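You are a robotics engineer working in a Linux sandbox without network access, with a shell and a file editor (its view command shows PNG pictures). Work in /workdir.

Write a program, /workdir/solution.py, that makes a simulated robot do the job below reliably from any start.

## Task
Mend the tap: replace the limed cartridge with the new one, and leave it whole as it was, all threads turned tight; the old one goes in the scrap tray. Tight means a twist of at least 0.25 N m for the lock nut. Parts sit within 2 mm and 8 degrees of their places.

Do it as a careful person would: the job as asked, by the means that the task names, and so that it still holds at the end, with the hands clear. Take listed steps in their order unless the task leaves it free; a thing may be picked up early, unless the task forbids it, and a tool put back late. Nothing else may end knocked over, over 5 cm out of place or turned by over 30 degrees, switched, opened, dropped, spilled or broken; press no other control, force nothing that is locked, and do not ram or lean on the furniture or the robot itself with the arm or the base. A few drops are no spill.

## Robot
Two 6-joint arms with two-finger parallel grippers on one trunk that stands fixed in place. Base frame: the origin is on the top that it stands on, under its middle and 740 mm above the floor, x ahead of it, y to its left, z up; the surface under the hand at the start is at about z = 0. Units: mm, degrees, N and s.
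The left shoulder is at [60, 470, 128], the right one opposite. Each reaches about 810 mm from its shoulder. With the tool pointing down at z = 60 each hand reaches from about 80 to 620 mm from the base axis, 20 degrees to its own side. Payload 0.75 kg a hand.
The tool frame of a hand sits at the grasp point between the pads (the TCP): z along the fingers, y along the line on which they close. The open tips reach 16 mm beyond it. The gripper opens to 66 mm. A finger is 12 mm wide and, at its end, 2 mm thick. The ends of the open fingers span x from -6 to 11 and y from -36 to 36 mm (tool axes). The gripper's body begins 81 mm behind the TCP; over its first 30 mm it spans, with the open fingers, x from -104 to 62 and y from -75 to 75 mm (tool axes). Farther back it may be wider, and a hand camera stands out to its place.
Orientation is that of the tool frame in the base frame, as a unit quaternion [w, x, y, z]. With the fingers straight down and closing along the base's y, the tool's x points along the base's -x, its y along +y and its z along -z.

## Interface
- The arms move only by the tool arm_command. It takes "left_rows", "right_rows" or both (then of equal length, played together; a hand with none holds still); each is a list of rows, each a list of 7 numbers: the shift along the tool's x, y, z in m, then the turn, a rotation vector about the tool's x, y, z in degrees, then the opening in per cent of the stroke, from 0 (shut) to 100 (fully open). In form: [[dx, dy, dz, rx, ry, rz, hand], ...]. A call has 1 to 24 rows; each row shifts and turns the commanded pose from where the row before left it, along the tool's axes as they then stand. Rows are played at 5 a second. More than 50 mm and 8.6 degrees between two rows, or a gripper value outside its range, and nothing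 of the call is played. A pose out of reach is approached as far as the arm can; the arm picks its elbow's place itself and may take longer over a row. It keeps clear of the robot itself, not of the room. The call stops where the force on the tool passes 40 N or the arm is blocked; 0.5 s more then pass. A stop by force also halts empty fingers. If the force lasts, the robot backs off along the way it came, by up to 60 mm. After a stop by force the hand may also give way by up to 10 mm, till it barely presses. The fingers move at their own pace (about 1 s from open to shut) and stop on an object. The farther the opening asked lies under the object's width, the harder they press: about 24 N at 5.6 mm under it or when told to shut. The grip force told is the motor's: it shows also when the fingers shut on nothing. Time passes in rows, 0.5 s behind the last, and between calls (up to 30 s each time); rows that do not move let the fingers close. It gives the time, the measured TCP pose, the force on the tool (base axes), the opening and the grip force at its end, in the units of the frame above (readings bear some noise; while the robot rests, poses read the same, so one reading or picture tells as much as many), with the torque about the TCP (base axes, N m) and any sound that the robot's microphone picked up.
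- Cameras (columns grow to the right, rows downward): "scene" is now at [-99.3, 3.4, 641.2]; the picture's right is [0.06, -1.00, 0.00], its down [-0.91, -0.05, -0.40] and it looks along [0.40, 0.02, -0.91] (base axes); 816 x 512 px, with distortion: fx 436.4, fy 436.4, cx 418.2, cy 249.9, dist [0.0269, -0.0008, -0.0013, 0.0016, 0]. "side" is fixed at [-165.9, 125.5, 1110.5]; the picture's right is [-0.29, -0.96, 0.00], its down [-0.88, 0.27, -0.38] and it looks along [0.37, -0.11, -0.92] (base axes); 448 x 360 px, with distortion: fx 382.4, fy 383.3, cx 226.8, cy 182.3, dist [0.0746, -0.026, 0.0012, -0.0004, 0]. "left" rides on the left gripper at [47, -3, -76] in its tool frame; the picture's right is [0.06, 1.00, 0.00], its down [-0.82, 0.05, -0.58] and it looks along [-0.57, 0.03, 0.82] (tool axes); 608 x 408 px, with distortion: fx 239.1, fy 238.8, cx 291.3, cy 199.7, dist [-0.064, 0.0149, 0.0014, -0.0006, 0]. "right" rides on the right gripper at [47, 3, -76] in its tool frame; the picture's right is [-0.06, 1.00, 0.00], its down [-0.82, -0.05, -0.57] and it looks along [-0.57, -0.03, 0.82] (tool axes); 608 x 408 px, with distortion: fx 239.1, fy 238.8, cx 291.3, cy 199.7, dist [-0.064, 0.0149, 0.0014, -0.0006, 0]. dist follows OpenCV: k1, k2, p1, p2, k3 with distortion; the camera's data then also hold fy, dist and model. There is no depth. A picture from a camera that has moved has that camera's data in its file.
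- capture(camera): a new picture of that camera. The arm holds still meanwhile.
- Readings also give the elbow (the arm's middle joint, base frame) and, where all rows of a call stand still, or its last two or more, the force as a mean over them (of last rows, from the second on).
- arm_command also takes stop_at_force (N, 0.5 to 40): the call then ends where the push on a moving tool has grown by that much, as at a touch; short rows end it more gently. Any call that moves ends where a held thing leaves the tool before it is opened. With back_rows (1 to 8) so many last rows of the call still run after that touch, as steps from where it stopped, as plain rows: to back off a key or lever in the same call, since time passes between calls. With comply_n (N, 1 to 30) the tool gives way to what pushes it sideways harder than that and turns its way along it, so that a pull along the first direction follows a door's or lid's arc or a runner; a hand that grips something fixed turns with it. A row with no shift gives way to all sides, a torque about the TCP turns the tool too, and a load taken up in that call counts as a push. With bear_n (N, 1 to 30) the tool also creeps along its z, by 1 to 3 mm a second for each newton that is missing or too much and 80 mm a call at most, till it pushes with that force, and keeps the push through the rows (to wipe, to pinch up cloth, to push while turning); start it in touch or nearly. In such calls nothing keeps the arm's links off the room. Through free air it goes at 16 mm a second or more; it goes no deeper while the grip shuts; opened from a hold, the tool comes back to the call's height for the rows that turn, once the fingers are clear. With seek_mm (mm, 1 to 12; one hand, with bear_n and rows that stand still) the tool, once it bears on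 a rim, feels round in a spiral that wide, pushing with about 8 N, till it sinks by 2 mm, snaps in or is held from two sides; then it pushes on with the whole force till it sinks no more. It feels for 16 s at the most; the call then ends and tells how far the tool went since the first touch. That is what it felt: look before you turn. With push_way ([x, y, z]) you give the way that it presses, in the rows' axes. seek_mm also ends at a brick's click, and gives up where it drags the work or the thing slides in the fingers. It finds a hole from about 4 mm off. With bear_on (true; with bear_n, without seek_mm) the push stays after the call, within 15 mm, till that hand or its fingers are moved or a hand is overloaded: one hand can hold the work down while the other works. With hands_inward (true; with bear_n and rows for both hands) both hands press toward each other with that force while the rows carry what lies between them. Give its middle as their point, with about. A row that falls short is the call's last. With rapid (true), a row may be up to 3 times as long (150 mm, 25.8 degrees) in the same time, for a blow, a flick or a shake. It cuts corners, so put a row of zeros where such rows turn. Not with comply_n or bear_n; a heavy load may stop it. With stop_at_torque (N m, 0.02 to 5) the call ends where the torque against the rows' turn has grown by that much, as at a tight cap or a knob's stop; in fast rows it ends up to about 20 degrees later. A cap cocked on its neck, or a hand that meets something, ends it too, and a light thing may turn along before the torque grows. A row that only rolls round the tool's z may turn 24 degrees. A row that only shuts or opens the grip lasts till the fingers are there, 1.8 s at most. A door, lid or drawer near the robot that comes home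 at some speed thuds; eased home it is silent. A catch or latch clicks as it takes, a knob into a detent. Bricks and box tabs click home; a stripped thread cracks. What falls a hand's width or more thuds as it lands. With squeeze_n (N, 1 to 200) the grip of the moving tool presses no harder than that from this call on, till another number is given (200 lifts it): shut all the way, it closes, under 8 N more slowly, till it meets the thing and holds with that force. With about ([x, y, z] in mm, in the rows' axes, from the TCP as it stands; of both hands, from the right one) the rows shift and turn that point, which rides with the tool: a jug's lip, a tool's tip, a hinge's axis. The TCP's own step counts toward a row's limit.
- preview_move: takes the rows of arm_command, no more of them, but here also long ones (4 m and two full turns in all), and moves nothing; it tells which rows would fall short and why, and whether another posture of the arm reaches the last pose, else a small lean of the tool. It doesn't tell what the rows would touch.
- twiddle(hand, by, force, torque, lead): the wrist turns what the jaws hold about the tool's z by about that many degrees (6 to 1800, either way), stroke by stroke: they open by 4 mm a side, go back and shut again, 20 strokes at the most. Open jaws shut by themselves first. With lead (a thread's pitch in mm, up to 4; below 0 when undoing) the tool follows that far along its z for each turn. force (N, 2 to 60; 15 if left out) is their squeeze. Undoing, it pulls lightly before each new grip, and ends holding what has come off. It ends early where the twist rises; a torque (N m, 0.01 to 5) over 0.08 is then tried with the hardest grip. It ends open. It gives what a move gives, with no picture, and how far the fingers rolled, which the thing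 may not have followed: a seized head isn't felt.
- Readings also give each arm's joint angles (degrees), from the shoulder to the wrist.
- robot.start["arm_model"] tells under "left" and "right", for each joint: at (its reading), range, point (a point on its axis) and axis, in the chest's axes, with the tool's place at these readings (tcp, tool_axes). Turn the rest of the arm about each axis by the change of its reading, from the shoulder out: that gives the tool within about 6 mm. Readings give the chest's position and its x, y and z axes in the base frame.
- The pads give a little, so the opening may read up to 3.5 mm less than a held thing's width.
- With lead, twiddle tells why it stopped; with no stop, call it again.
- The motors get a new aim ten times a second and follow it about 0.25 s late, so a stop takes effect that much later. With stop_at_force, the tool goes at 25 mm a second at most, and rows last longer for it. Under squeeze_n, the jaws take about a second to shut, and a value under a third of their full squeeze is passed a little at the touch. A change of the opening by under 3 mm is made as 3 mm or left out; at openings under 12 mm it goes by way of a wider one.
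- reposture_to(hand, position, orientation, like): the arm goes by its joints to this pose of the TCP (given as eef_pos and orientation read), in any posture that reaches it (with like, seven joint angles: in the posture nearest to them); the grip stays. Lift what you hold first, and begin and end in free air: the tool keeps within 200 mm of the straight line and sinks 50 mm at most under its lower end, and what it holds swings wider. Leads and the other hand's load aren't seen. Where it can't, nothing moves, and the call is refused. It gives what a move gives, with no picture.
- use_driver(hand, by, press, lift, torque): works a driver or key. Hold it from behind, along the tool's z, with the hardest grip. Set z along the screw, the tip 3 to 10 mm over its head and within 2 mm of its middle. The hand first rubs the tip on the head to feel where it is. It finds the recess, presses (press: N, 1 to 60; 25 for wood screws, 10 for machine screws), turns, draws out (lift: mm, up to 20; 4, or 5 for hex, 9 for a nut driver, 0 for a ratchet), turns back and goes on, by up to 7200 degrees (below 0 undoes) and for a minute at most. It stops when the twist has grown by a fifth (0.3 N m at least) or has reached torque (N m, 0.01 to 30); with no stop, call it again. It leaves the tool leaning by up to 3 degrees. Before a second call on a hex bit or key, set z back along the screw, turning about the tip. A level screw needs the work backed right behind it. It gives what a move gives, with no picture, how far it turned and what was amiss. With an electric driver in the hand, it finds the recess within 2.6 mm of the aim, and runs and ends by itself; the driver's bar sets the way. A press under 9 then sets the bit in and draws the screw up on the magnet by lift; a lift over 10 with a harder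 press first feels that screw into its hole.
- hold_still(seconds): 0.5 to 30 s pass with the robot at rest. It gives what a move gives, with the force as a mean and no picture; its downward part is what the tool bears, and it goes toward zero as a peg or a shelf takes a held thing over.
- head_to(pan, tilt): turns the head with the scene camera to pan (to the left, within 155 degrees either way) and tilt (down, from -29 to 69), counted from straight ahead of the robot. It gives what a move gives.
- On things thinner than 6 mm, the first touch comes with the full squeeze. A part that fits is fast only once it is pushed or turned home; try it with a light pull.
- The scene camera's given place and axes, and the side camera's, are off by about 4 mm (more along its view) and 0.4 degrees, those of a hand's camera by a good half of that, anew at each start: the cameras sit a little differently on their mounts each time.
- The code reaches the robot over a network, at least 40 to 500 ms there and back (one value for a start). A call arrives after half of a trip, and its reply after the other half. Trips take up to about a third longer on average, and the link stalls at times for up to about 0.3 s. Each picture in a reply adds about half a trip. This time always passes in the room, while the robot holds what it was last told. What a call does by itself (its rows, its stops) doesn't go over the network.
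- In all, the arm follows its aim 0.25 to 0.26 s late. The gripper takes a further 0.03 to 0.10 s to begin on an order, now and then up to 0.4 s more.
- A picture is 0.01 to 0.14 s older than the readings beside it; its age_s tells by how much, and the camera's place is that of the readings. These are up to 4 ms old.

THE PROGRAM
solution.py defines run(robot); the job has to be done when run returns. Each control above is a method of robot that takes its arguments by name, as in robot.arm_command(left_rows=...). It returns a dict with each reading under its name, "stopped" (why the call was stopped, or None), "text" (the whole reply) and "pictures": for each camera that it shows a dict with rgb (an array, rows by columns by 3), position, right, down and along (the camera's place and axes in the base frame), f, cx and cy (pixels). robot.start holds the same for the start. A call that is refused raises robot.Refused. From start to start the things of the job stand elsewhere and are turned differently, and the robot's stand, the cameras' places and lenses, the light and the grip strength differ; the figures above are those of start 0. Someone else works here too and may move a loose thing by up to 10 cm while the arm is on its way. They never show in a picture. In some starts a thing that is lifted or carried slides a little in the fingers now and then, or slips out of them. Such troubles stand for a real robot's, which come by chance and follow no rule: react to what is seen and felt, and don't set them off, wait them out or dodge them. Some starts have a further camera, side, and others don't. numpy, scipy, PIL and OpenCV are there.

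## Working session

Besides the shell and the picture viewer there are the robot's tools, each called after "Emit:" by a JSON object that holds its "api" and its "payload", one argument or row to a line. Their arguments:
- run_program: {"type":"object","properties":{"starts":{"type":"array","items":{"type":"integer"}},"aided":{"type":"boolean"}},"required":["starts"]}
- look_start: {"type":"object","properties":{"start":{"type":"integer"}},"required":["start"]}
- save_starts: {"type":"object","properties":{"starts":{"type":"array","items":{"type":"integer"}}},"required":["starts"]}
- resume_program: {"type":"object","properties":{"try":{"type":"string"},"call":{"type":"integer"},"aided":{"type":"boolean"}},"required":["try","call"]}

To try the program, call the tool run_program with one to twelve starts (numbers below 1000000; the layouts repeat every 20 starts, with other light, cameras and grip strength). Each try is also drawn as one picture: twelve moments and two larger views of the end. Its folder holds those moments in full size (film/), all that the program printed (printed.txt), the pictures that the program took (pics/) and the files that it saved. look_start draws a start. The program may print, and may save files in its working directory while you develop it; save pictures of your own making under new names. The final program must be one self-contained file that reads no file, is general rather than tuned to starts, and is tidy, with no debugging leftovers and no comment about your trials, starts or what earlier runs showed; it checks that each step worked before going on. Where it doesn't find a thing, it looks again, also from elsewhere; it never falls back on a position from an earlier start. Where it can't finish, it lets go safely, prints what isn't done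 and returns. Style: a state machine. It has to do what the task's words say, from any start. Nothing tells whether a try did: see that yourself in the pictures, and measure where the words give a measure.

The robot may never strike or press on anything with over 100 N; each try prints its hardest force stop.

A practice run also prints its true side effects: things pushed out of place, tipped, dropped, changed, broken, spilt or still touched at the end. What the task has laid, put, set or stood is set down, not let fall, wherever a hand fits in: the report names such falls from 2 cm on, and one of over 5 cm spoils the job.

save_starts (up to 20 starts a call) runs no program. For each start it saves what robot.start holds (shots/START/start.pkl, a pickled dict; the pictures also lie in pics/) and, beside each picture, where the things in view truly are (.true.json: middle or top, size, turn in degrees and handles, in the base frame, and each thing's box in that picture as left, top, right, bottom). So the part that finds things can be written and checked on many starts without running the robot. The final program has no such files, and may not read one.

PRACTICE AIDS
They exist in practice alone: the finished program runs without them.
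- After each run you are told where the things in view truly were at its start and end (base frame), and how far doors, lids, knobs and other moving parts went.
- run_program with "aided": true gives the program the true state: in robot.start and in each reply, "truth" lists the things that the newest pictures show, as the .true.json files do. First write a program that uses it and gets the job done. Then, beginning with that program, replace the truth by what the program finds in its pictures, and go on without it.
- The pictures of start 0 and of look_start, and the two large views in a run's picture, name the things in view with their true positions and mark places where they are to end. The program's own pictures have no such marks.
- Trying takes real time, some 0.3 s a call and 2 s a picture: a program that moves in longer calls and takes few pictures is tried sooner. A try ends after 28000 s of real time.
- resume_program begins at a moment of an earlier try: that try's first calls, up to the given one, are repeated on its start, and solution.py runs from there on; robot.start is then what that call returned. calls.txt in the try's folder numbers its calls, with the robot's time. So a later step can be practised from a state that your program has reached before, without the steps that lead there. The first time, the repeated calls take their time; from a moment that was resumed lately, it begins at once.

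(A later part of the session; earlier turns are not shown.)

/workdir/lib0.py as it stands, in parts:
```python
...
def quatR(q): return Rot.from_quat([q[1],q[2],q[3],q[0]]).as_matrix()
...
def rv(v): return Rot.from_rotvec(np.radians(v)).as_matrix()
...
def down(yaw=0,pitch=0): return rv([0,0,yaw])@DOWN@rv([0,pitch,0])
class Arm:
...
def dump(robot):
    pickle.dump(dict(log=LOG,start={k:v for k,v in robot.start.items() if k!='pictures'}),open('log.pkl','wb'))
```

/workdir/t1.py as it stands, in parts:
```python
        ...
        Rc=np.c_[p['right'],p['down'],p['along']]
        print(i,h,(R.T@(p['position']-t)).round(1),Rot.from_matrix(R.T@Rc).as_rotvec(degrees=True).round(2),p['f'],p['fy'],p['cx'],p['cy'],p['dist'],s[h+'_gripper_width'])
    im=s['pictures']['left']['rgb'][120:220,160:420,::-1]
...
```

```bash
cd /workdir; ls runs/003_start12; cat > t2.py <<'EOF'
from lib0 import *
L=pickle.load(open('runs/003_start12/log.pkl','rb'))['log']
V=[l for l in L if l['tag']=='view']
ims=[]
for i in (1,3,7,9,11,15,17,19):
    im=V[i]['pic']['rgb'][0:230,160:440,::-1]
    ims.append(cv2.resize((255*(im/255.)**.7).astype(np.uint8),None,fx=2.3,fy=2.3,interpolation=cv2.INTER_CUBIC))
ims.append(cv2.resize((255*(L[5]['pic']['rgb'][:,:,::-1]/255.)**.5).astype(np.uint8),ims[0].shape[1::-1]))
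cv2.imwrite('v/a.png',np.vstack([np.hstack(ims[r*3:r*3+3]) for r in range(3)]))
EOF
python3 t2.py; cut -c1-110 runs/003_start16/printed.txt | sed -n '8,16p'
```

```text
calls.txt
film
film.png
log.pkl
pics
printed.txt
solution.py
go t=18.1 cmd=[200. 380. 300.] err=[ 0.1  0.6 -0.8] rerr=[-0.8 -0.2  0.2] F=[-0.3, -2.4, -0.6] M=[0.06, -0.06,
go t=20.8 cmd=[288.  20. 300.] err=[-4.5 29.1  1.9] rerr=[-0.2 -0.   0.2] F=[-1.3, 4.6, -2.4] M=[-0.06, 0.0, -
go t=22.2 cmd=[288.  20. 250.] err=[-2.8 25.4 -8.1] rerr=[0.5 0.4 0.3] F=[6.2, -8.8, 3.3] M=[0.04, 0.02, -0.06
go t=23.7 cmd=[288.  20. 185.] err=[-3.  25.2 -6.4] rerr=[0.5 0.4 0.3] F=[4.4, -7.9, 1.2] M=[0.02, 0.09, -0.06
go t=24.9 cmd=[288.  20. 200.] err=[ -4.5  27.8 -11.3] rerr=[1.1 0.7 0.3] F=[0.3, -0.5, -2.8] M=[-0.09, 0.02, 
go t=26.6 cmd=[356.9  32.2 185. ] err=[-5.8 26.8  0.6] rerr=[-0.  -0.1  0.3] F=[-7.6, 7.8, -3.0] M=[-0.02, -0.
go t=28.8 cmd=[288.  20. 250.] err=[ -4.7  25.4 -12. ] rerr=[ 1.   0.9 -0.3] F=[0.2, -1.0, -2.4] M=[-0.09, 0.0
go t=30.3 cmd=[288.  20. 185.] err=[-4.7 26.1 -8.4] rerr=[ 0.5  0.6 -0.2] F=[3.8, -7.8, 1.4] M=[0.04, 0.08, -0
go t=31.6 cmd=[288.  20. 200.] err=[ -5.8  27.4 -10.2] rerr=[ 0.8  0.7 -0.3] F=[-0.5, 0.4, -3.5] M=[-0.07, 0.0
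```

View /workdir/v/a.png

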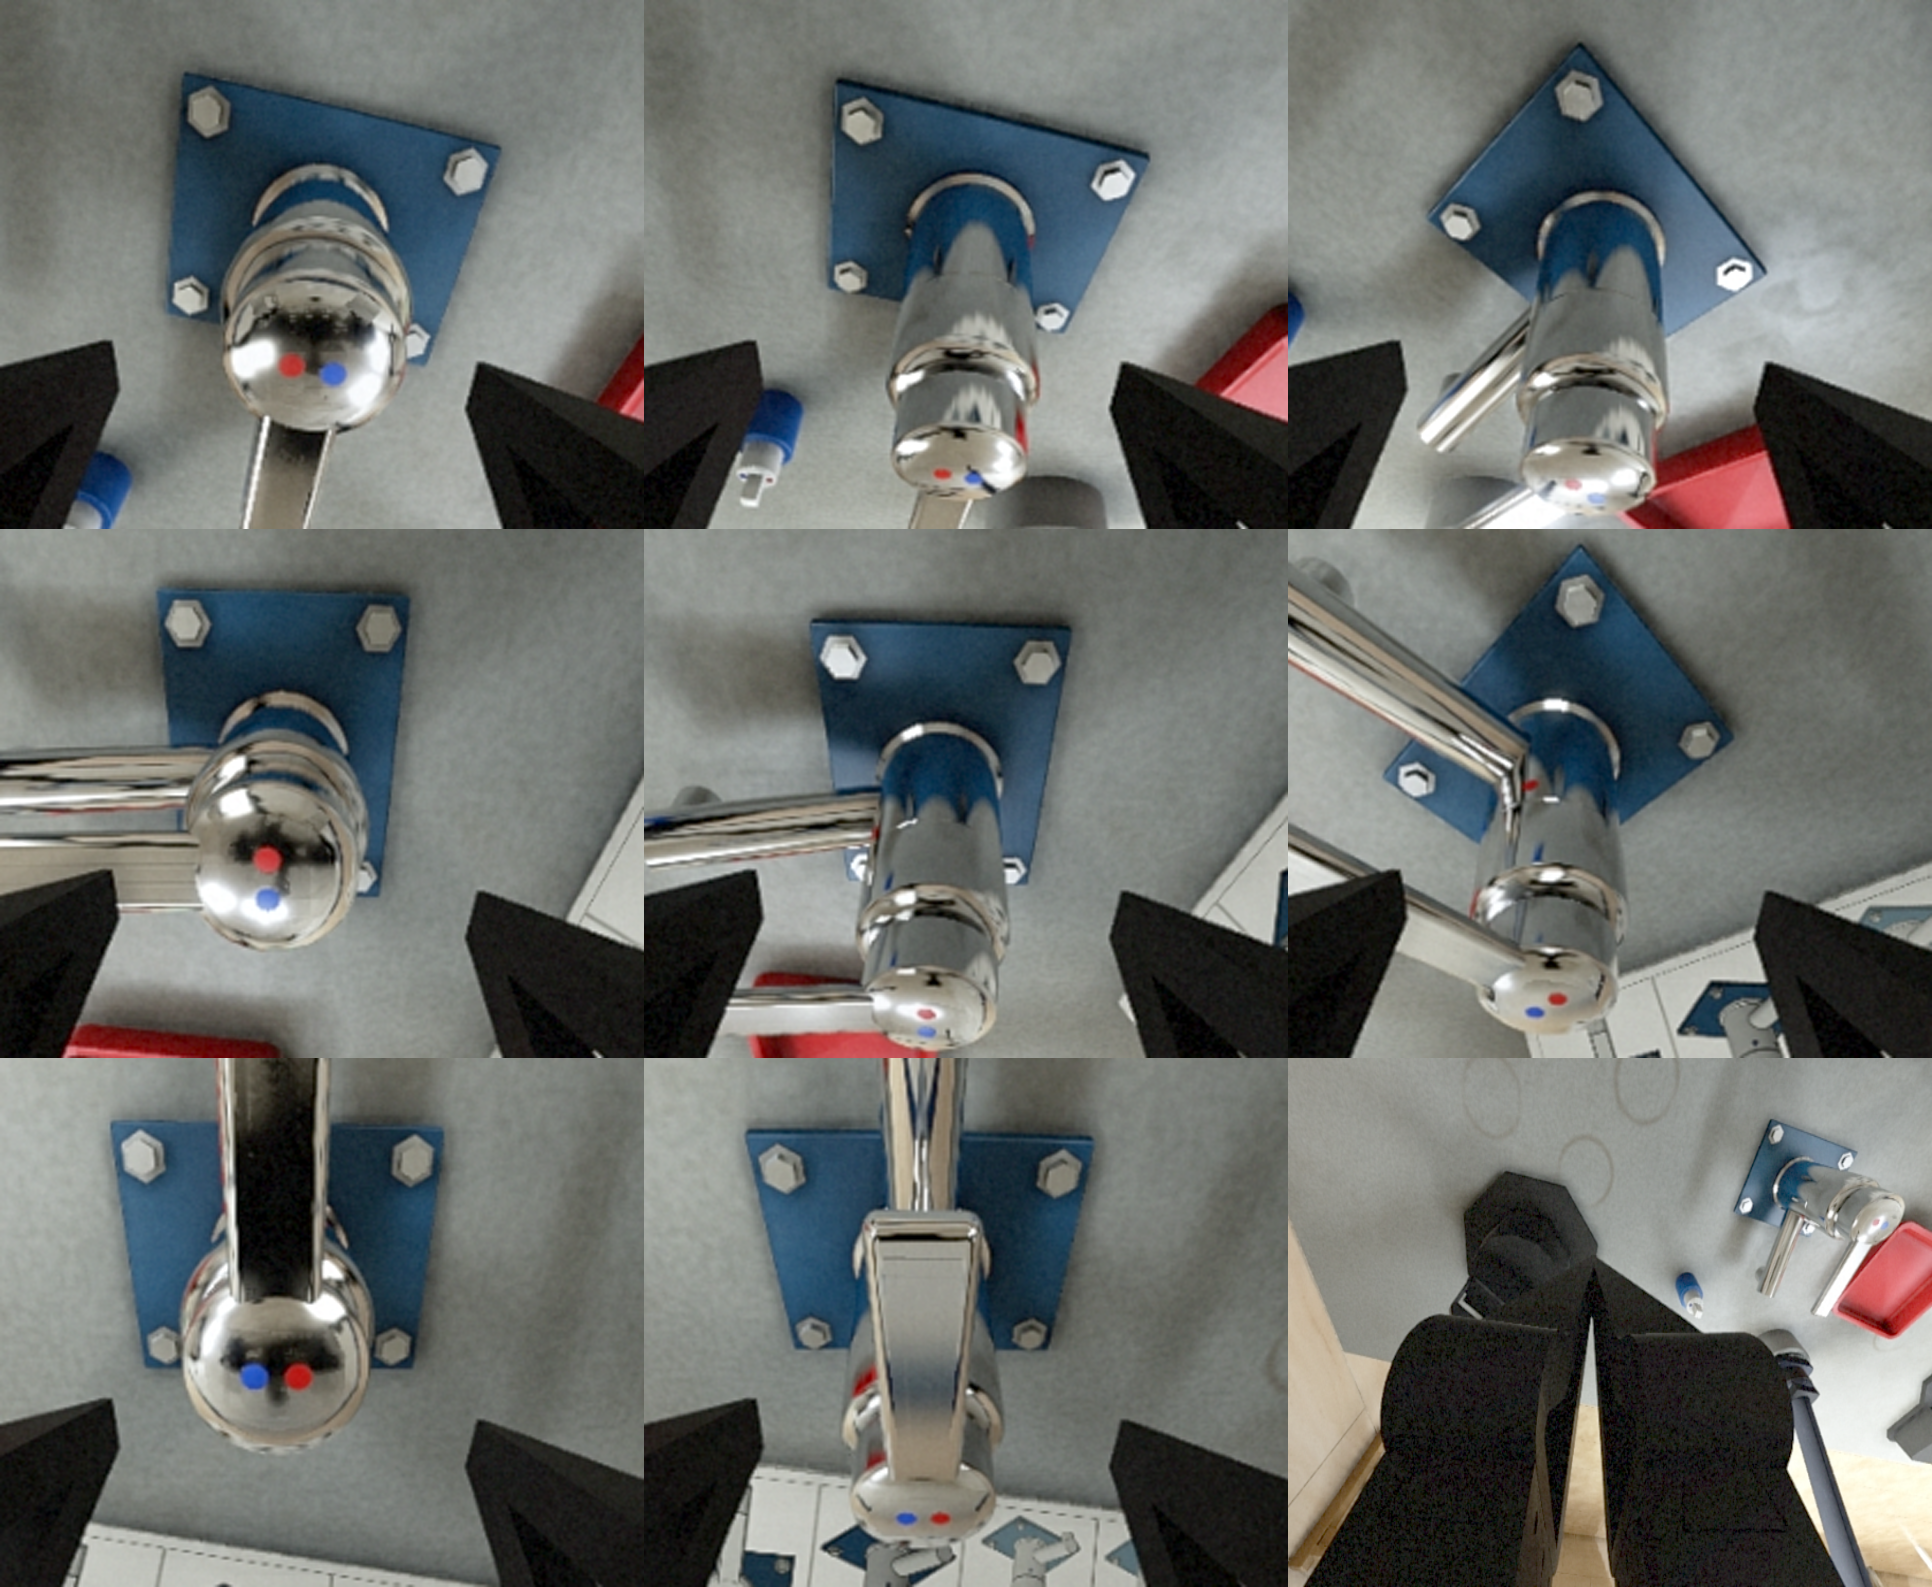

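```bash
cd /workdir; cat > vis.py <<'EOF'
from lib0 import *
from scipy.optimize import least_squares
from scipy.ndimage import map_coordinates, gaussian_filter1d
np.set_printoptions(suppress=True,linewidth=200,precision=2)
def T_(R,p):
    T=np.eye(4);T[:3,:3]=R;T[:3,3]=p;return T
inv=np.linalg.inv
def dT(x): return T_(rv(x[3:6]),x[:3])
def Tx(T): return np.r_[T[:3,3],Rot.from_matrix(T[:3,:3]).as_rotvec(degrees=True)]
def ap(T,P): return np.asarray(P,float)@T[:3,:3].T+T[:3,3]
def camT(p):
    U,_,V=np.linalg.svd(np.c_[p['right'],p['down'],p['along']]); return T_(U@V,p['position'])
def proj(p,T,P):
    Q=(np.asarray(P,float)-T[:3,3])@T[:3,:3]
    x,y=Q[...,0]/Q[...,2],Q[...,1]/Q[...,2]; k1,k2,p1,p2,k3=p['dist']; r=x*x+y*y; s=1+r*(k1+r*(k2+r*k3))
    return np.stack([p['f']*(x*s+2*p1*x*y+p2*(r+2*x*x))+p['cx'],p['fy']*(y*s+p1*(r+2*y*y)+2*p2*x*y)+p['cy']],-1)
def rays(p,T,uv):
    K=np.array([[p['f'],0,p['cx']],[0,p['fy'],p['cy']],[0,0,1]])
    n=cv2.undistortPointsIter(np.asarray(uv,float).reshape(-1,1,2),K,np.asarray(p['dist'],float),None,None,(3,30,1e-8))[:,0]
    d=np.c_[n,np.ones(len(n))]@T[:3,:3].T; return d/np.linalg.norm(d,axis=1)[:,None]
def onz(p,T,uv,z):
    d=rays(p,T,uv); return T[:3,3]+d*((z-T[2,3])/d[:,2])[:,None]
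def samp(im,uv): return map_coordinates(im,[uv[...,1],uv[...,0]],order=1,mode='nearest')
def blue(p):
    f=p['rgb'].astype(np.float32); g=np.median(f[:200].reshape(-1,3)/(f[:200].reshape(-1,3).mean(1,keepdims=True)+1),0)
    f=f/g
    return f[...,2]-f[...,0], (f[...,2]-f[...,0])/(f[...,2]+f[...,0]+20), f
def outline(T,a,b,h,n=30):
    P=[];N=[];c=T[:3,3]
    for ax,s in((0,1),(0,-1),(1,1),(1,-1)):
        half=(a,b); t=np.linspace(-1,1,n)*(half[1-ax]-4); q=np.zeros((n,3)); q[:,ax]=s*half[ax]; q[:,1-ax]=t
        q[:,2]=0 if s*c[ax]>half[ax] else h
        m=np.zeros((n,3)); m[:,ax]=s; P.append(q);N.append(m)
    return np.vstack(P),np.vstack(N)
def edges(p,T,P,N,B,Bn,F,w):
    u=proj(p,T,P); tg=proj(p,T,P+np.cross(N,[0,0,1]))-u; n=np.c_[tg[:,1],-tg[:,0]]; n/=np.linalg.norm(n,axis=1)[:,None]
    n*=np.sign(((proj(p,T,P+N)-u)*n).sum(1))[:,None]
    s=np.arange(-w-4,w+4.01,.25); uv=u[:,None]+s[None,:,None]*n[:,None]
    pr=samp(B,uv); pn=samp(Bn,uv); lum=samp(F.mean(2),uv)
    g=-gaussian_filter1d(pr,4,axis=1,order=1); g[:,:16]=0; g[:,-16:]=0
    k=g.argmax(1).clip(16,len(s)-17); i=np.arange(len(u))
    pos=np.zeros(len(u)); ok=np.zeros(len(u),bool)
    for j in i:
        kk=k[j]; hi=pr[j,kk-14:kk-9].mean(); lo=pr[j,kk+10:kk+15].mean()
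        ok[j]=pn[j,kk-14:kk-9].mean()>.15 and pn[j,kk+10:kk+15].mean()<.08 and lum[j,kk+10:kk+15].mean()>lum[j,kk-14:kk-9].mean()
        fr=((pr[j,kk-10:kk+11]-lo)/(hi-lo+1e-6)); pos[j]=s[kk]-10.5*.25+fr.sum()*.25
    e=u+pos[:,None]*n; ok&=(e[:,0]>4)&(e[:,1]>4)&(e[:,0]<B.shape[1]-5)&(e[:,1]<B.shape[0]-5)
    return e,n,ok
def blob(img,uv,r=6):
    x,y=np.round(uv).astype(int); 
    for _ in range(3):
        w=img[max(y-r,0):y+r+1,max(x-r,0):x+r+1]
        if w.shape!=(2*r+1,2*r+1): return None
        m=np.clip((w-.35*w.max())/(.3*w.max()),0,1); yy,xx=np.mgrid[-r:r+1,-r:r+1]; c=np.array([x+(m*xx).sum()/m.sum(),y+(m*yy).sum()/m.sum()]); x,y=np.round(c).astype(int)
    return c
EOF
cat > t3.py <<'EOF'
from vis import *
import sys
out={}
for run,tap in (('003_start12',[238,120,0]),('003_start3',[338,120,0]),('003_start16',[288,20,0])):
  L=pickle.load(open(f'runs/{run}/log.pkl','rb'))['log']
  V=[l for l in L if l['tag']=='view']; ims=[]; res=[]
  a,b,h=50,60,4
  for l in V:
    p=l['pic']; T0=camT(p); T0[:3,3]-=tap; B,Bn,F=blue(p)
    # coarse: shift search
    best=None; P,N=outline(T0,a,b,h); m=cv2.GaussianBlur((Bn>.15).astype(np.float32),(0,0),1.5)
    ui=proj(p,T0,P-4*N);uo=proj(p,T0,P+4*N)
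    for dx in range(-30,31,2):
        for dy in range(-30,31,2):
            sc=(samp(m,ui+[dx,dy])-samp(m,uo+[dx,dy])).sum()
            if best is None or sc>best[0]: best=(sc,dx,dy)
    x=np.array([0,0,0,best[2]/4.2,-best[1]/4.2,0]); x0=x.copy()
    for w in (10,6,3,3):
        T=T0@dT(x); P,N=outline(T,a,b,h); e,n,ok=edges(p,T,P,N,B,Bn,F,w)
        f=lambda x: np.r_[((proj(p,T0@dT(x),P[ok])-e[ok])*n[ok]).sum(1),x[:3]/30,x[3:]/10]
        r=least_squares(f,x,loss='soft_l1',f_scale=.5); x=r.x
    T=T0@dT(x)
    red=cv2.GaussianBlur(F[...,0]-F[...,1]/2-F[...,2]/2,(0,0),.7); bl=cv2.GaussianBlur(F[...,2]-F[...,0]/2-F[...,1]/2,(0,0),.7)
    dots=[]
    for img,q in((red,[0,6,148]),(bl,[0,-6,148])):
        u=proj(p,T,q).round().astype(int); w=img[u[1]-12:u[1]+13,u[0]-12:u[0]+13]
        k=np.unravel_index(w.argmax(),w.shape); dots.append(blob(img,u+np.array(k[::-1])-12,8) if w.max()>40 else None)
    res.append(dict(l=l,T0=T0,T=T,P=P[ok],N=N[ok],e=e[ok],n=n[ok],dots=dots))
    im=cv2.resize(p['rgb'][:230,150:450,::-1],None,fx=2,fy=2)
    for q in list(e[ok])+[d for d in dots if d is not None]: cv2.circle(im,tuple(((q-[150,0]+.5)*2).astype(int)),1,(0,255,0),-1)
    for q in proj(p,T,P[~ok]): cv2.circle(im,tuple(((q-[150,0]+.5)*2).astype(int)),1,(0,0,255),-1)
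    ims.append(im)
  out[run]=res
  if run=='003_start3': cv2.imwrite('v/a.png',np.vstack([np.hstack(ims[1::3][r*3:r*3+3]) for r in range(2)]))
pickle.dump(out,open('meas.pkl','wb'))
EOF
python3 t3.py
```

```text
Traceback (most recent call last):
  File "/workdir/t3.py", line 27, in <module>
    k=np.unravel_index(w.argmax(),w.shape); dots.append(blob(img,u+np.array(k[::-1])-12,8) if w.max()>40 else None)
                       ~~~~~~~~^^
ValueError: attempt to get argmax of an empty sequence
```

View /workdir/v/a.png

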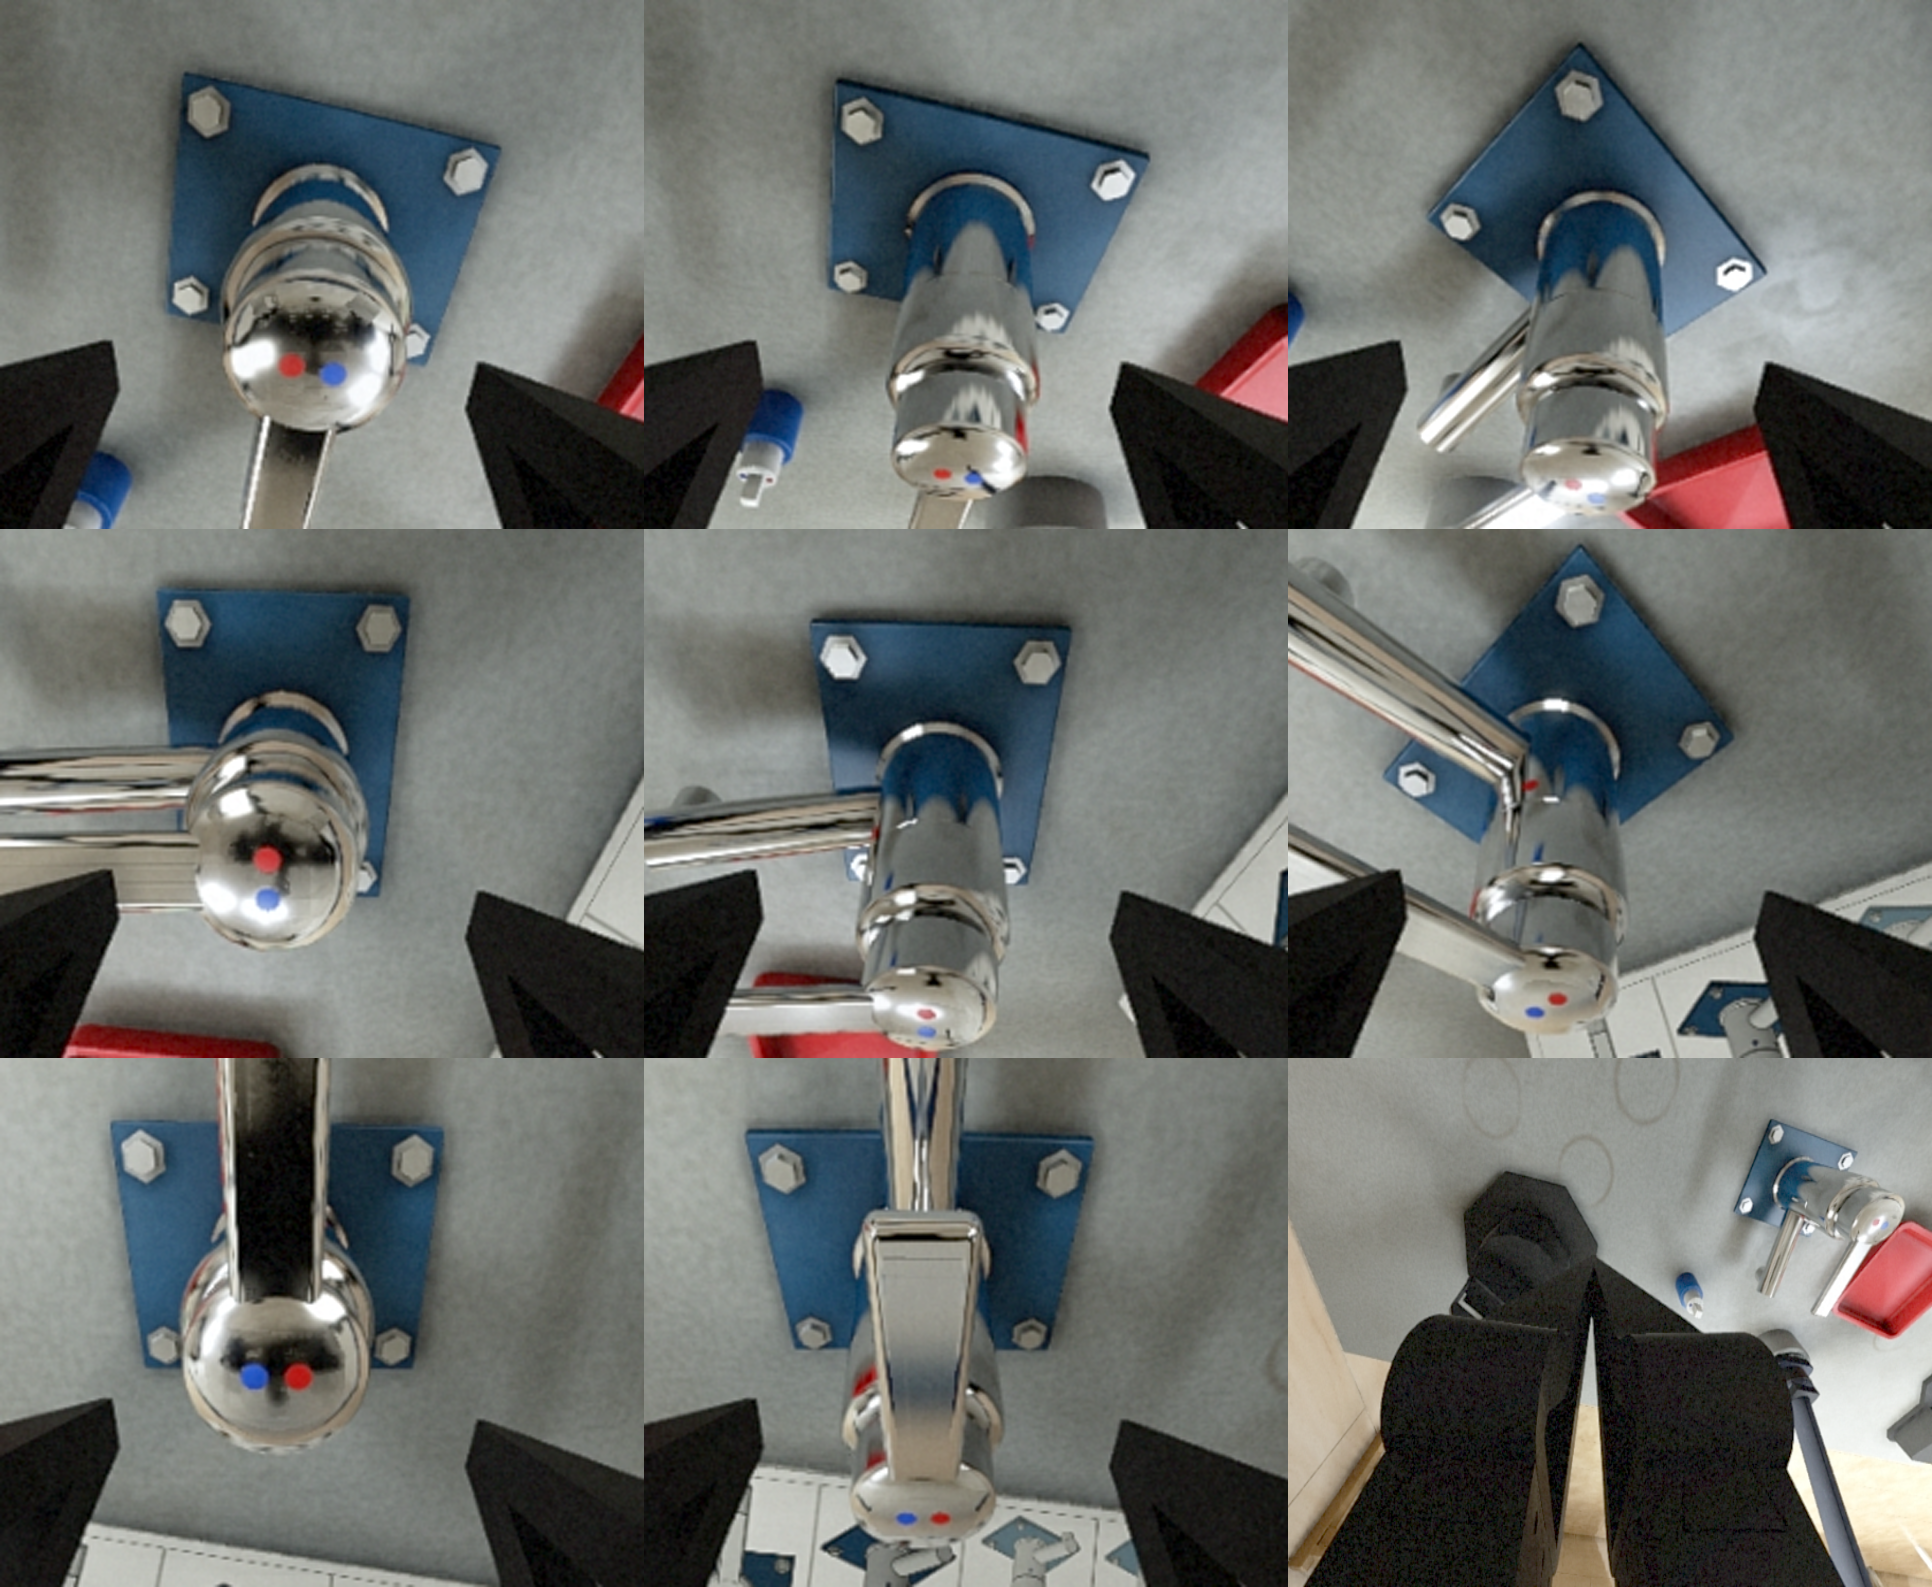

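```bash
cd /workdir; cat > t4.py <<'EOF'
from vis import *
L=pickle.load(open('runs/003_start12/log.pkl','rb'))['log']
V=[l for l in L if l['tag']=='view']
for i,(ox,oy),pts in ((1,(0,0),[(185,73),(499,148),(428,363),(166,313)]),(17,(0,1058),[(111,1121),(443,1129),(417,1369),(146,1367)]),(9,(0,529),[(159,590),(409,597),(380,896)])):
    p=V[i]['pic']; uv=(np.array(pts)-[ox,oy]+.5)/2.3-.5+[160,0]
    P=onz(p,camT(p),uv,4); print(P-[238,120,0],np.linalg.norm(P-np.roll(P,1,0),axis=1))
p=V[1]['pic']; B,Bn,F=blue(p)
print(p['rgb'][35:52,290]); print(Bn[35:52,290])
EOF
python3 t4.py
```

```text
[[ 41.56  56.04   4.  ]
 [ 44.95 -72.91   4.  ]
 [-53.81 -77.42   4.  ]
 [-57.44  53.7    4.  ]] [ 99.03 128.99  98.86 131.16]
[[-51.5  -77.45   4.  ]
 [-54.39  52.34   4.  ]
 [ 44.51  57.46   4.  ]
 [ 49.11 -74.57   4.  ]] [100.65 129.82  99.04 132.11]
[[-56.15  51.65   4.  ]
 [ 41.86  54.47   4.  ]
 [ 47.05 -75.79   4.  ]] [163.98  98.05 130.36]
[[80 85 81]
 [73 78 73]
 [66 70 66]
 [64 67 64]
 [53 56 55]
 [45 51 48]
 [37 45 44]
 [12 23 30]
 [ 8 26 40]
 [17 40 58]
 [13 36 57]
 [12 37 59]
 [12 37 57]
 [11 36 55]
 [12 34 56]
 [12 34 56]
 [13 35 55]]
[0.02 0.01 0.01 0.01 0.03 0.04 0.08 0.3  0.48 0.44 0.5  0.53 0.52 0.52 0.51 0.51 0.49]
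```

```bash
cd /workdir; python3 - <<'EOF'
s=open('vis.py').read()
i=s.index('    pr=samp(B,uv)'); j=s.index('    e=u+pos')
s=s[:i]+'''    pr=samp(F[...,0],uv); pn=samp(Bn,uv)
    g=gaussian_filter1d(np.sqrt(pr+10),3,axis=1,order=1)
    inn=np.roll(gaussian_filter1d(pn,2,axis=1),10,1); out=np.roll(gaussian_filter1d(pn,2,axis=1),-10,1)
    gg=g*(inn>.15)*(out<.1); gg[:,:16]=0; gg[:,-16:]=0
    k=gg.argmax(1).clip(16,len(s)-17); i=np.arange(len(u))
    g0,g1,g2=g[i,k-1],g[i,k],g[i,k+1]
    ok=(gg[i,k]>.04)&(g1>=g0)&(g1>=g2); pos=s[k]+.25*(g0-g2)/(2*(g0-2*g1+g2)-1e-9)
'''+s[j:]
open('vis.py','w').write(s)
s=open('t3.py').read().replace('50,60,4','50,65,4').replace("u=proj(p,T,q).round().astype(int)","u=proj(p,T,q).round().astype(int).clip(13,390)")
open('t3.py','w').write(s)
EOF
python3 t3.py && cat > t5.py <<'EOF'
from vis import *
from scipy.sparse import lil_matrix
M=pickle.load(open('meas.pkl','rb'))
for run,res in M.items():
    res=[r for r in res if r['dots'][0] is not None and r['dots'][1] is not None]
    def model(g,r):
        P=r['P'].copy(); N=r['N']; P+=N*np.where(N[:,:1]!=0,g[0],0)+N*np.where(N[:,1:2]!=0,g[1],0); P[:,2]*=g[2]/4; return P
    def f(x):
        g=x[:7]; o=[]
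        for i,r in enumerate(res):
            T=r['T']@dT(x[7+6*i:13+6*i]); p=r['l']['pic']
            o.append(((proj(p,T,model(g,r))-r['e'])*r['n']).sum(1))
            o.append(2*(proj(p,T,[[g[3],g[4]+g[5],g[6]],[g[3],g[4]-g[5],g[6]]])-r['dots']).ravel())
        o.append([100*(g[0]+g[1])])
        return np.concatenate(o)
    s=least_squares(f,np.r_[0,0,4,0,0,6,148,np.zeros(6*len(res))],loss='cauchy',f_scale=.3,max_nfev=40)
    print(run,s.x[:7],np.median(abs(s.fun)),len(res))
    for i,r in enumerate(res):
        r['T']=r['T']@dT(s.x[7+6*i:13+6*i])
        l=r['l']; Tt=T_(quatR(l['read']['left_orientation']),l['read']['left_eef_pos']); X=inv(Tt)@camT(l['pic'])
        A=r['T']@inv(X); Bm=r['T0']@inv(X)
        if run!='003_start16': print((A[:3,3]-Bm[:3,3]),Rot.from_matrix(A[:3,:3]@Bm[:3,:3].T).as_rotvec(degrees=True),l['read']['left_joint angles'],X[:3,3])
    M[run]=res
pickle.dump(M,open('meas2.pkl','wb'))
EOF
python3 t5.py
```

```text
003_start12 [ -0.03   0.03   4.71  -2.16  -0.15   4.98 142.49] 0.13222956606796804 22
[ 4.02  2.59 -0.32] [ 1.91 -0.45 -1.4 ] [63.1, 7.4, 0.0, 77.5, -0.4, 95.9, -107.3] [ 46.19  -2.52 -75.71]
[ 4.67  2.94 -0.36] [ 1.95 -0.43 -1.62] [63.1, 7.1, 0.0, 89.7, -0.4, 83.3, -107.3] [ 45.92  -2.42 -75.58]
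[ 4.61  2.82 -0.27] [ 1.91 -0.4  -1.59] [63.1, 7.1, 0.0, 88.0, -0.4, 86.1, -107.3] [ 46.19  -2.54 -75.47]
[6.48 3.01 0.79] [ 1.46  0.45 -1.83] [46.1, 18.7, 0.0, 75.2, 16.2, 97.4, -123.4] [ 46.18  -2.66 -75.34]
[ 4.41  3.49 -0.34] [ 1.89 -0.37 -1.49] [63.2, 7.8, 0.0, 78.2, -0.7, 95.6, -72.2] [ 46.41  -3.29 -75.74]
[ 4.96  4.11 -0.54] [ 1.94 -0.4  -1.76] [63.2, 7.4, 0.0, 90.0, -0.7, 83.4, -72.2] [ 46.49  -3.16 -75.52]
[ 4.71  4.15 -0.  ] [ 1.94 -0.35 -1.7 ] [63.2, 7.3, 0.0, 88.2, -0.7, 86.2, -72.2] [ 46.55  -2.66 -75.67]
[ 6.01  1.34 -1.59] [ 2.04  0.61 -2.18] [42.6, 4.1, 0.0, 95.8, 19.5, 81.8, -95.6] [ 46.22  -2.96 -75.37]
[ 1.07 -2.57 -1.1 ] [ 3.29 -1.03 -1.19] [63.0, 6.6, 0.0, 78.0, -0.4, 95.9, -27.4] [ 46.72  -3.55 -75.72]
[ 2.28  3.03 -2.91] [ 2.42 -0.58 -1.69] [50.4, -13.7, 0.0, 115.7, 13.3, 63.6, -44.3] [ 46.93  -3.56 -75.77]
[ 1.61  6.23 -0.15] [ 1.57 -0.7  -1.37] [63.1, 6.7, 0.0, 78.1, -0.6, 95.8, 17.9] [ 47.07  -3.57 -75.7 ]
[ 3.07  6.52 -2.35] [ 1.79 -1.24 -1.27] [72.1, -16.1, 0.0, 118.1, -10.8, 61.2, 30.7] [ 47.15  -3.79 -75.57]
[-2.05  3.28  0.15] [ 2.05 -1.22 -1.25] [63.8, 6.6, 0.0, 78.1, -0.8, 95.9, 62.8] [ 47.65  -2.86 -75.63]
[ 0.74  5.8  -1.14] [ 1.57 -0.97 -1.49] [63.7, 6.7, 0.0, 89.5, -0.8, 83.7, 62.9] [ 47.6   -3.02 -75.89]
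[ 0.65  6.31 -0.82] [ 1.38 -0.87 -1.46] [63.7, 6.7, 0.0, 87.8, -0.8, 86.3, 62.9] [ 47.65  -3.21 -75.75]
[ 2.29  5.6  -1.06] [ 1.81 -1.43 -1.29] [83.4, 0.8, 0.0, 100.9, -20.8, 77.8, 87.4] [ 47.64  -3.11 -75.9 ]
[-0.53  3.5  -0.79] [ 1.76 -0.96 -1.47] [63.6, 6.8, 0.0, 77.7, -0.4, 96.0, 107.8] [ 47.84  -2.59 -75.66]
[ 0.29  3.88 -1.19] [ 1.72 -0.96 -1.63] [63.5, 6.9, 0.0, 89.7, -0.4, 83.4, 107.8] [ 47.8   -2.3  -75.59]
[ 0.03  3.88 -1.05] [ 1.71 -0.98 -1.72] [63.5, 6.8, 0.0, 88.0, -0.4, 86.1, 107.9] [ 47.9   -2.32 -75.64]
[0.5  2.81 0.01] [ 2.05 -1.23 -1.46] [79.9, 19.5, 0.0, 75.0, -16.7, 97.7, 124.1] [ 47.67  -2.39 -76.01]
[-0.02  1.59 -0.35] [ 2.06 -0.91 -1.41] [63.6, 7.7, 0.0, 77.4, -0.6, 95.8, 153.1] [ 47.61  -2.15 -75.28]
[ 0.64 11.08 -0.78] [ 1.69 -1.01 -1.55] [63.6, 7.5, 0.0, 89.7, -0.6, 83.3, 153.1] [ 47.54  -1.83 -75.63]
003_start3 [ -0.15   0.15   5.02  -1.18  -1.53   5.02 140.91] 0.10124020482952904 13
[ 0.9  -1.03  0.95] [0.04 0.7  2.34] [38.3, 38.5, 0.0, 42.7, 15.7, 112.1, -127.2] [ 47.6   -2.89 -75.8 ]
[-6.4  -6.2   1.52] [ 0.26 -0.68  2.33] [51.5, 19.9, 0.0, 59.8, -0.1, 101.1, -83.8] [ 47.28  -2.2  -75.9 ]
[-3.68 -2.34  1.95] [-0.75  0.13  2.34] [51.6, 18.1, 0.0, 61.5, -0.1, 100.6, -38.6] [ 46.62  -2.14 -75.6 ]
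[-4.75  4.46  2.06] [-2.24 -0.11  2.03] [51.6, 18.1, 0.0, 72.6, -0.1, 90.5, -38.6] [ 46.78  -1.99 -75.5 ]
[-12.1   -8.06   3.04] [ 1.89 -2.1   3.38] [37.4, -0.3, 0.0, 101.6, 17.0, 67.7, -57.4] [ 46.76  -2.27 -75.48]
[-4.12 -3.11  2.53] [-0.68 -0.14  2.77] [51.6, 18.5, 0.0, 72.4, -0.1, 90.6, 6.4] [ 46.49  -2.63 -75.54]
[-6.93 -3.85  1.26] [-1.28 -0.14  2.83] [54.1, -7.6, 0.0, 109.7, -3.8, 58.5, 10.5] [ 46.18  -2.5  -75.43]
[-6.97 -6.55  0.49] [-0.77 -0.48  2.74] [68.5, 5.2, 0.0, 94.9, -19.5, 74.0, 72.9] [ 46.47  -2.98 -75.18]
[-1.32  2.87  0.62] [-2.84  0.39  2.97] [51.6, 18.1, 0.0, 72.9, -0.1, 90.1, 96.2] [ 46.89  -3.72 -75.83]
[-1.73 -2.62  3.45] [-1.65  0.38  2.2 ] [68.3, 25.7, 0.0, 64.8, -18.5, 97.4, 111.8] [ 46.91  -3.58 -75.5 ]
[-6.89 -4.69  2.83] [-0.47 -1.18  2.55] [52.0, 19.7, 0.0, 61.1, -0.3, 100.8, 141.4] [ 47.28  -3.29 -75.4 ]
[-1.33 -3.54  2.53] [-0.47  0.16  2.6 ] [51.9, 18.5, 0.0, 74.6, -0.3, 87.7, 141.4] [ 47.1   -3.51 -75.63]
[-1.04 -4.19  2.77] [-0.18  0.15  2.66] [51.8, 18.3, 0.0, 73.0, -0.3, 90.2, 141.4] [ 47.47  -3.32 -75.49]
003_start16 [  0.01  -0.01   4.55  -2.06   0.5    5.02 142.55] 0.12000331623849839 25
```

```bash
cd /workdir; cat >> vis.py <<'EOF'
def fk(am,q):
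    T=np.eye(4); J=[]
    for at,pt,ax,qq in zip(am['at'],am['point'],am['axis'],q):
        ax=np.array(ax); 
        if not ax.any(): continue
        ax=ax/np.linalg.norm(ax); pt=np.array(pt)+[0,0,128]; R=rv(ax*(qq-at)); J.append((ap(T,pt),T[:3,:3]@ax)); T=T@T_(R,pt-R@pt)
    U,_,V=np.linalg.svd(np.array(am['tool_axes']).T)
    return T@T_(U@V,np.array(am['tcp'])+[0,0,128]),J
def toolT(rd,h='left'): return T_(quatR(rd[h+'_orientation']),rd[h+'_eef_pos'])
def jerr(J,d):
    T=np.eye(4)
    for (pt,ax),a in zip(J,d): R=rv(ax*a); T=T@T_(R,pt-R@pt)
    return T
EOF
cat > t6.py <<'EOF'
from vis import *
M=pickle.load(open('meas.pkl','rb'))
for (run,res),tap in zip(M.items(),([238,120,0],[338,120,0],[288,20,0])):
    am=pickle.load(open(f'runs/{run}/log.pkl','rb'))['start']['arm_model']['left']
    for r in res:
        rd=r['l']['read']; Tf,r['J']=fk(am,rd['left_joint angles']); r['Tt']=toolT(rd); r['Tc']=camT(r['l']['pic']); r['P'][:,2]*=5/4
        r['dfk']=(Tf[:3,3]-r['Tt'][:3,3])
    print(run,'fk-read',np.mean([r['dfk'] for r in res],0),np.std([r['dfk'] for r in res],0))
    def pose(x,r):
        T=jerr(r['J'],x[:6])@r['Tc']@dT(x[6:12]); return dT(x[12:18])@T_(np.eye(3),-np.array(tap))@T
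    def one(x,r):
        return ((proj(r['l']['pic'],pose(x,r),r['P'])-r['e'])*r['n']).sum(1)
    def f(x): return np.concatenate([one(x,r) for r in res]+[x[:6]/30,x[6:9]/20,x[9:12]/3,x[12:15]/30,x[15:18]/2])
    s=least_squares(f,np.zeros(18),loss='cauchy',f_scale=.3)
    print(s.x,np.median(abs(s.fun)))
    print(np.array([np.median(abs(one(s.x,r))) for r in res]))
    for k in (0,1):
        rr=[r for r in res if r['dots'][k] is not None]
        g=lambda q: np.concatenate([proj(r['l']['pic'],pose(s.x,r),q)-r['dots'][k] for r in rr])
        t=least_squares(g,[0,0,145],loss='cauchy'); print(t.x,np.linalg.norm(t.fun.reshape(-1,2),axis=1))
EOF
python3 t6.py
```

```text
003_start12 fk-read [-0.02 -0.05  0.01] [0.21 0.22 0.22]
[-0.52  0.42  0.   -0.78  1.2  -2.34  1.33 -0.19 -3.1  -0.17  0.06 -0.32  1.27 -2.19 -0.38  0.17 -0.3  -0.  ] 0.21042278314457336
[0.11 0.15 0.15 0.25 0.14 0.22 0.3  0.29 0.18 0.53 0.41 0.2  0.24 0.4  0.38 0.31 0.21 0.19 0.23 0.13 0.16 0.2  0.23 0.27 0.2  0.14 0.14]
[ -0.84   4.3  142.53] [ 0.15  0.27  0.34  1.84  0.52  0.64  0.07  1.88  0.19 22.99  0.43  1.39  0.05  0.44  0.35  1.54  0.13  0.5   0.55  0.92  0.52  0.28]
[ -0.88  -5.67 142.44] [0.27 0.31 0.3  1.44 0.37 0.36 0.16 1.09 0.14 1.07 0.5  1.49 0.06 0.56 0.31 1.73 0.26 0.39 0.41 1.27 0.6  0.37]
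003_start3 fk-read [0.09 0.02 0.01] [0.27 0.19 0.32]
[ 0.44  1.64 -0.28  0.67 -0.71  2.36 -1.89  3.11 -3.53  0.18  0.44 -0.56  1.36  2.54  9.29 -1.04 -0.67 -0.09] 0.23524071720958417
[0.38 0.25 0.3  0.2  0.16 0.45 0.37 0.17 0.12 0.25 0.16 0.17 0.19 0.1  0.23 0.19 0.25 0.21 0.19 0.16 0.29 0.29 0.28 0.28 0.27 0.11 0.24]
[ -0.85   4.3  143.09] [1.47 0.58 0.35 0.46 2.43 0.61 0.69 0.87 0.55 1.59 0.09 0.66 0.4 ]
[ -0.83  -5.56 143.01] [ 0.49 84.71  1.05  0.7   0.43  0.36  1.54  0.62  0.43  0.92  0.4   1.77  0.25  0.75  0.39]
003_start16 fk-read [ 0.08 -0.02 -0.01] [0.28 0.2  0.27]
[-0.17  0.69 -0.1   2.73  1.78 -3.43  2.12  1.51 -2.02 -0.02 -0.1   0.09 10.95  4.76  5.78 -0.66 -0.22 -0.26] 0.1741888691033585
[0.23 0.14 0.22 0.42 0.2  0.18 0.15 0.1  0.23 0.13 0.26 0.1  0.28 0.17 0.23 0.14 0.15 0.15 0.15 0.17 0.21 0.13 0.15 0.1  0.15 0.24 0.37]
[ -1.09   4.62 142.83] [ 0.12  0.42  0.38  1.09  0.46  0.18  0.3   1.49  0.32  0.36 22.75  0.31  0.36  0.42  0.89  0.33  0.21  0.35  0.65  0.44  0.51  0.33  1.29  0.32  1.01]
[ -1.09  -5.42 142.78] [0.1  0.38 0.42 1.07 0.48 0.28 0.2  1.3  0.18 0.17 1.18 0.41 0.39 0.46 0.77 0.33 0.09 0.31 0.51 0.66 0.67 0.47 1.36 0.34 1.09]
```

```bash
cd /workdir; cat > solution.py <<'EOF'
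import sys; sys.path.insert(0,'/workdir')
from lib0 import *
import builtins
def run(robot):
    out=open('out.txt','w'); pr=builtins.print; builtins.print=lambda *a,**k: pr(*a,file=out,flush=True)
    a=Arm(robot,'left'); rec=[]
    def go(tag,*x,**k):
        r=a.go(*x,**k); rec.append((tag,a.p.copy(),a.R.copy(),{k:v for k,v in r.items() if k not in('pictures','truth')}))
    c=np.array([238,120,200.])
    go('c',c+[0,0,30],down(0)); go('c',c)
    for i in range(3): go('hold',hold=4)
    for ax in range(3):
        for s in [1]*6+[-1]*12+[1]*6:
            go('ax%d'%ax,a.p+2*s*np.eye(3)[ax],hold=1)
    for i in range(5):
        go('up',c+[0,0,40]); go('dn',c)
    for i in range(5):
        go('up',c+[0,0,40],step=5,hold=2); go('dn',c,step=5,hold=2)
    for i in range(3):
        go('r',c,down(-90)); go('r',c,down(0))
    go('far',[300,-100,200]); print(a.last['text'])
    pickle.dump((rec,robot.start['arm_model']),open('rec.pkl','wb'))
    builtins.print=pr
EOF
```

```text
(no output)
```

Emit:
{"api": "run_program", "payload": {
  "starts": [12]
}}

```text
start 12: the program ran to its end; ended at 132 s after 104 calls; force stops 0; side effects: none; picture: runs/004_start12/film.png
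truly, at the start (base frame, mm): cartridge middle [82.0, 215.0, 40.0], turned 89.0 degrees; dome cover middle [238.0, 120.0, 95.0], turned -90.0 degrees; tap lever middle [204.0, 120.0, 132.0], turned -90.0 degrees; scrap tray top [168.0, -110.0, 4.0], turned -97.0 degrees; toilet roll middle [418.0, -500.0, 49.0], turned -11.0 degrees; leaflet middle [507.0, 131.0, 133.0], turned -102.0 degrees; airer arm middle [498.0, -220.0, 6.0], turned 6.0 degrees
truly, at the end (base frame, mm): cartridge middle [82.0, 215.0, 40.0], turned 89.0 degrees; dome cover middle [238.0, 120.0, 95.0], turned -90.0 degrees; tap lever middle [204.0, 120.0, 132.0], turned -90.0 degrees; scrap tray top [168.0, -110.0, 4.0], turned -97.0 degrees; scrap tray middle [168.0, -110.0, 15.0], turned -97.0 degrees; leaflet middle [507.0, 131.0, 133.0], turned -102.0 degrees; toilet roll middle [418.0, -500.0, 49.0], turned -11.0 degrees; airer arm middle [498.0, -220.0, 6.0], turned 6.0 degrees
```

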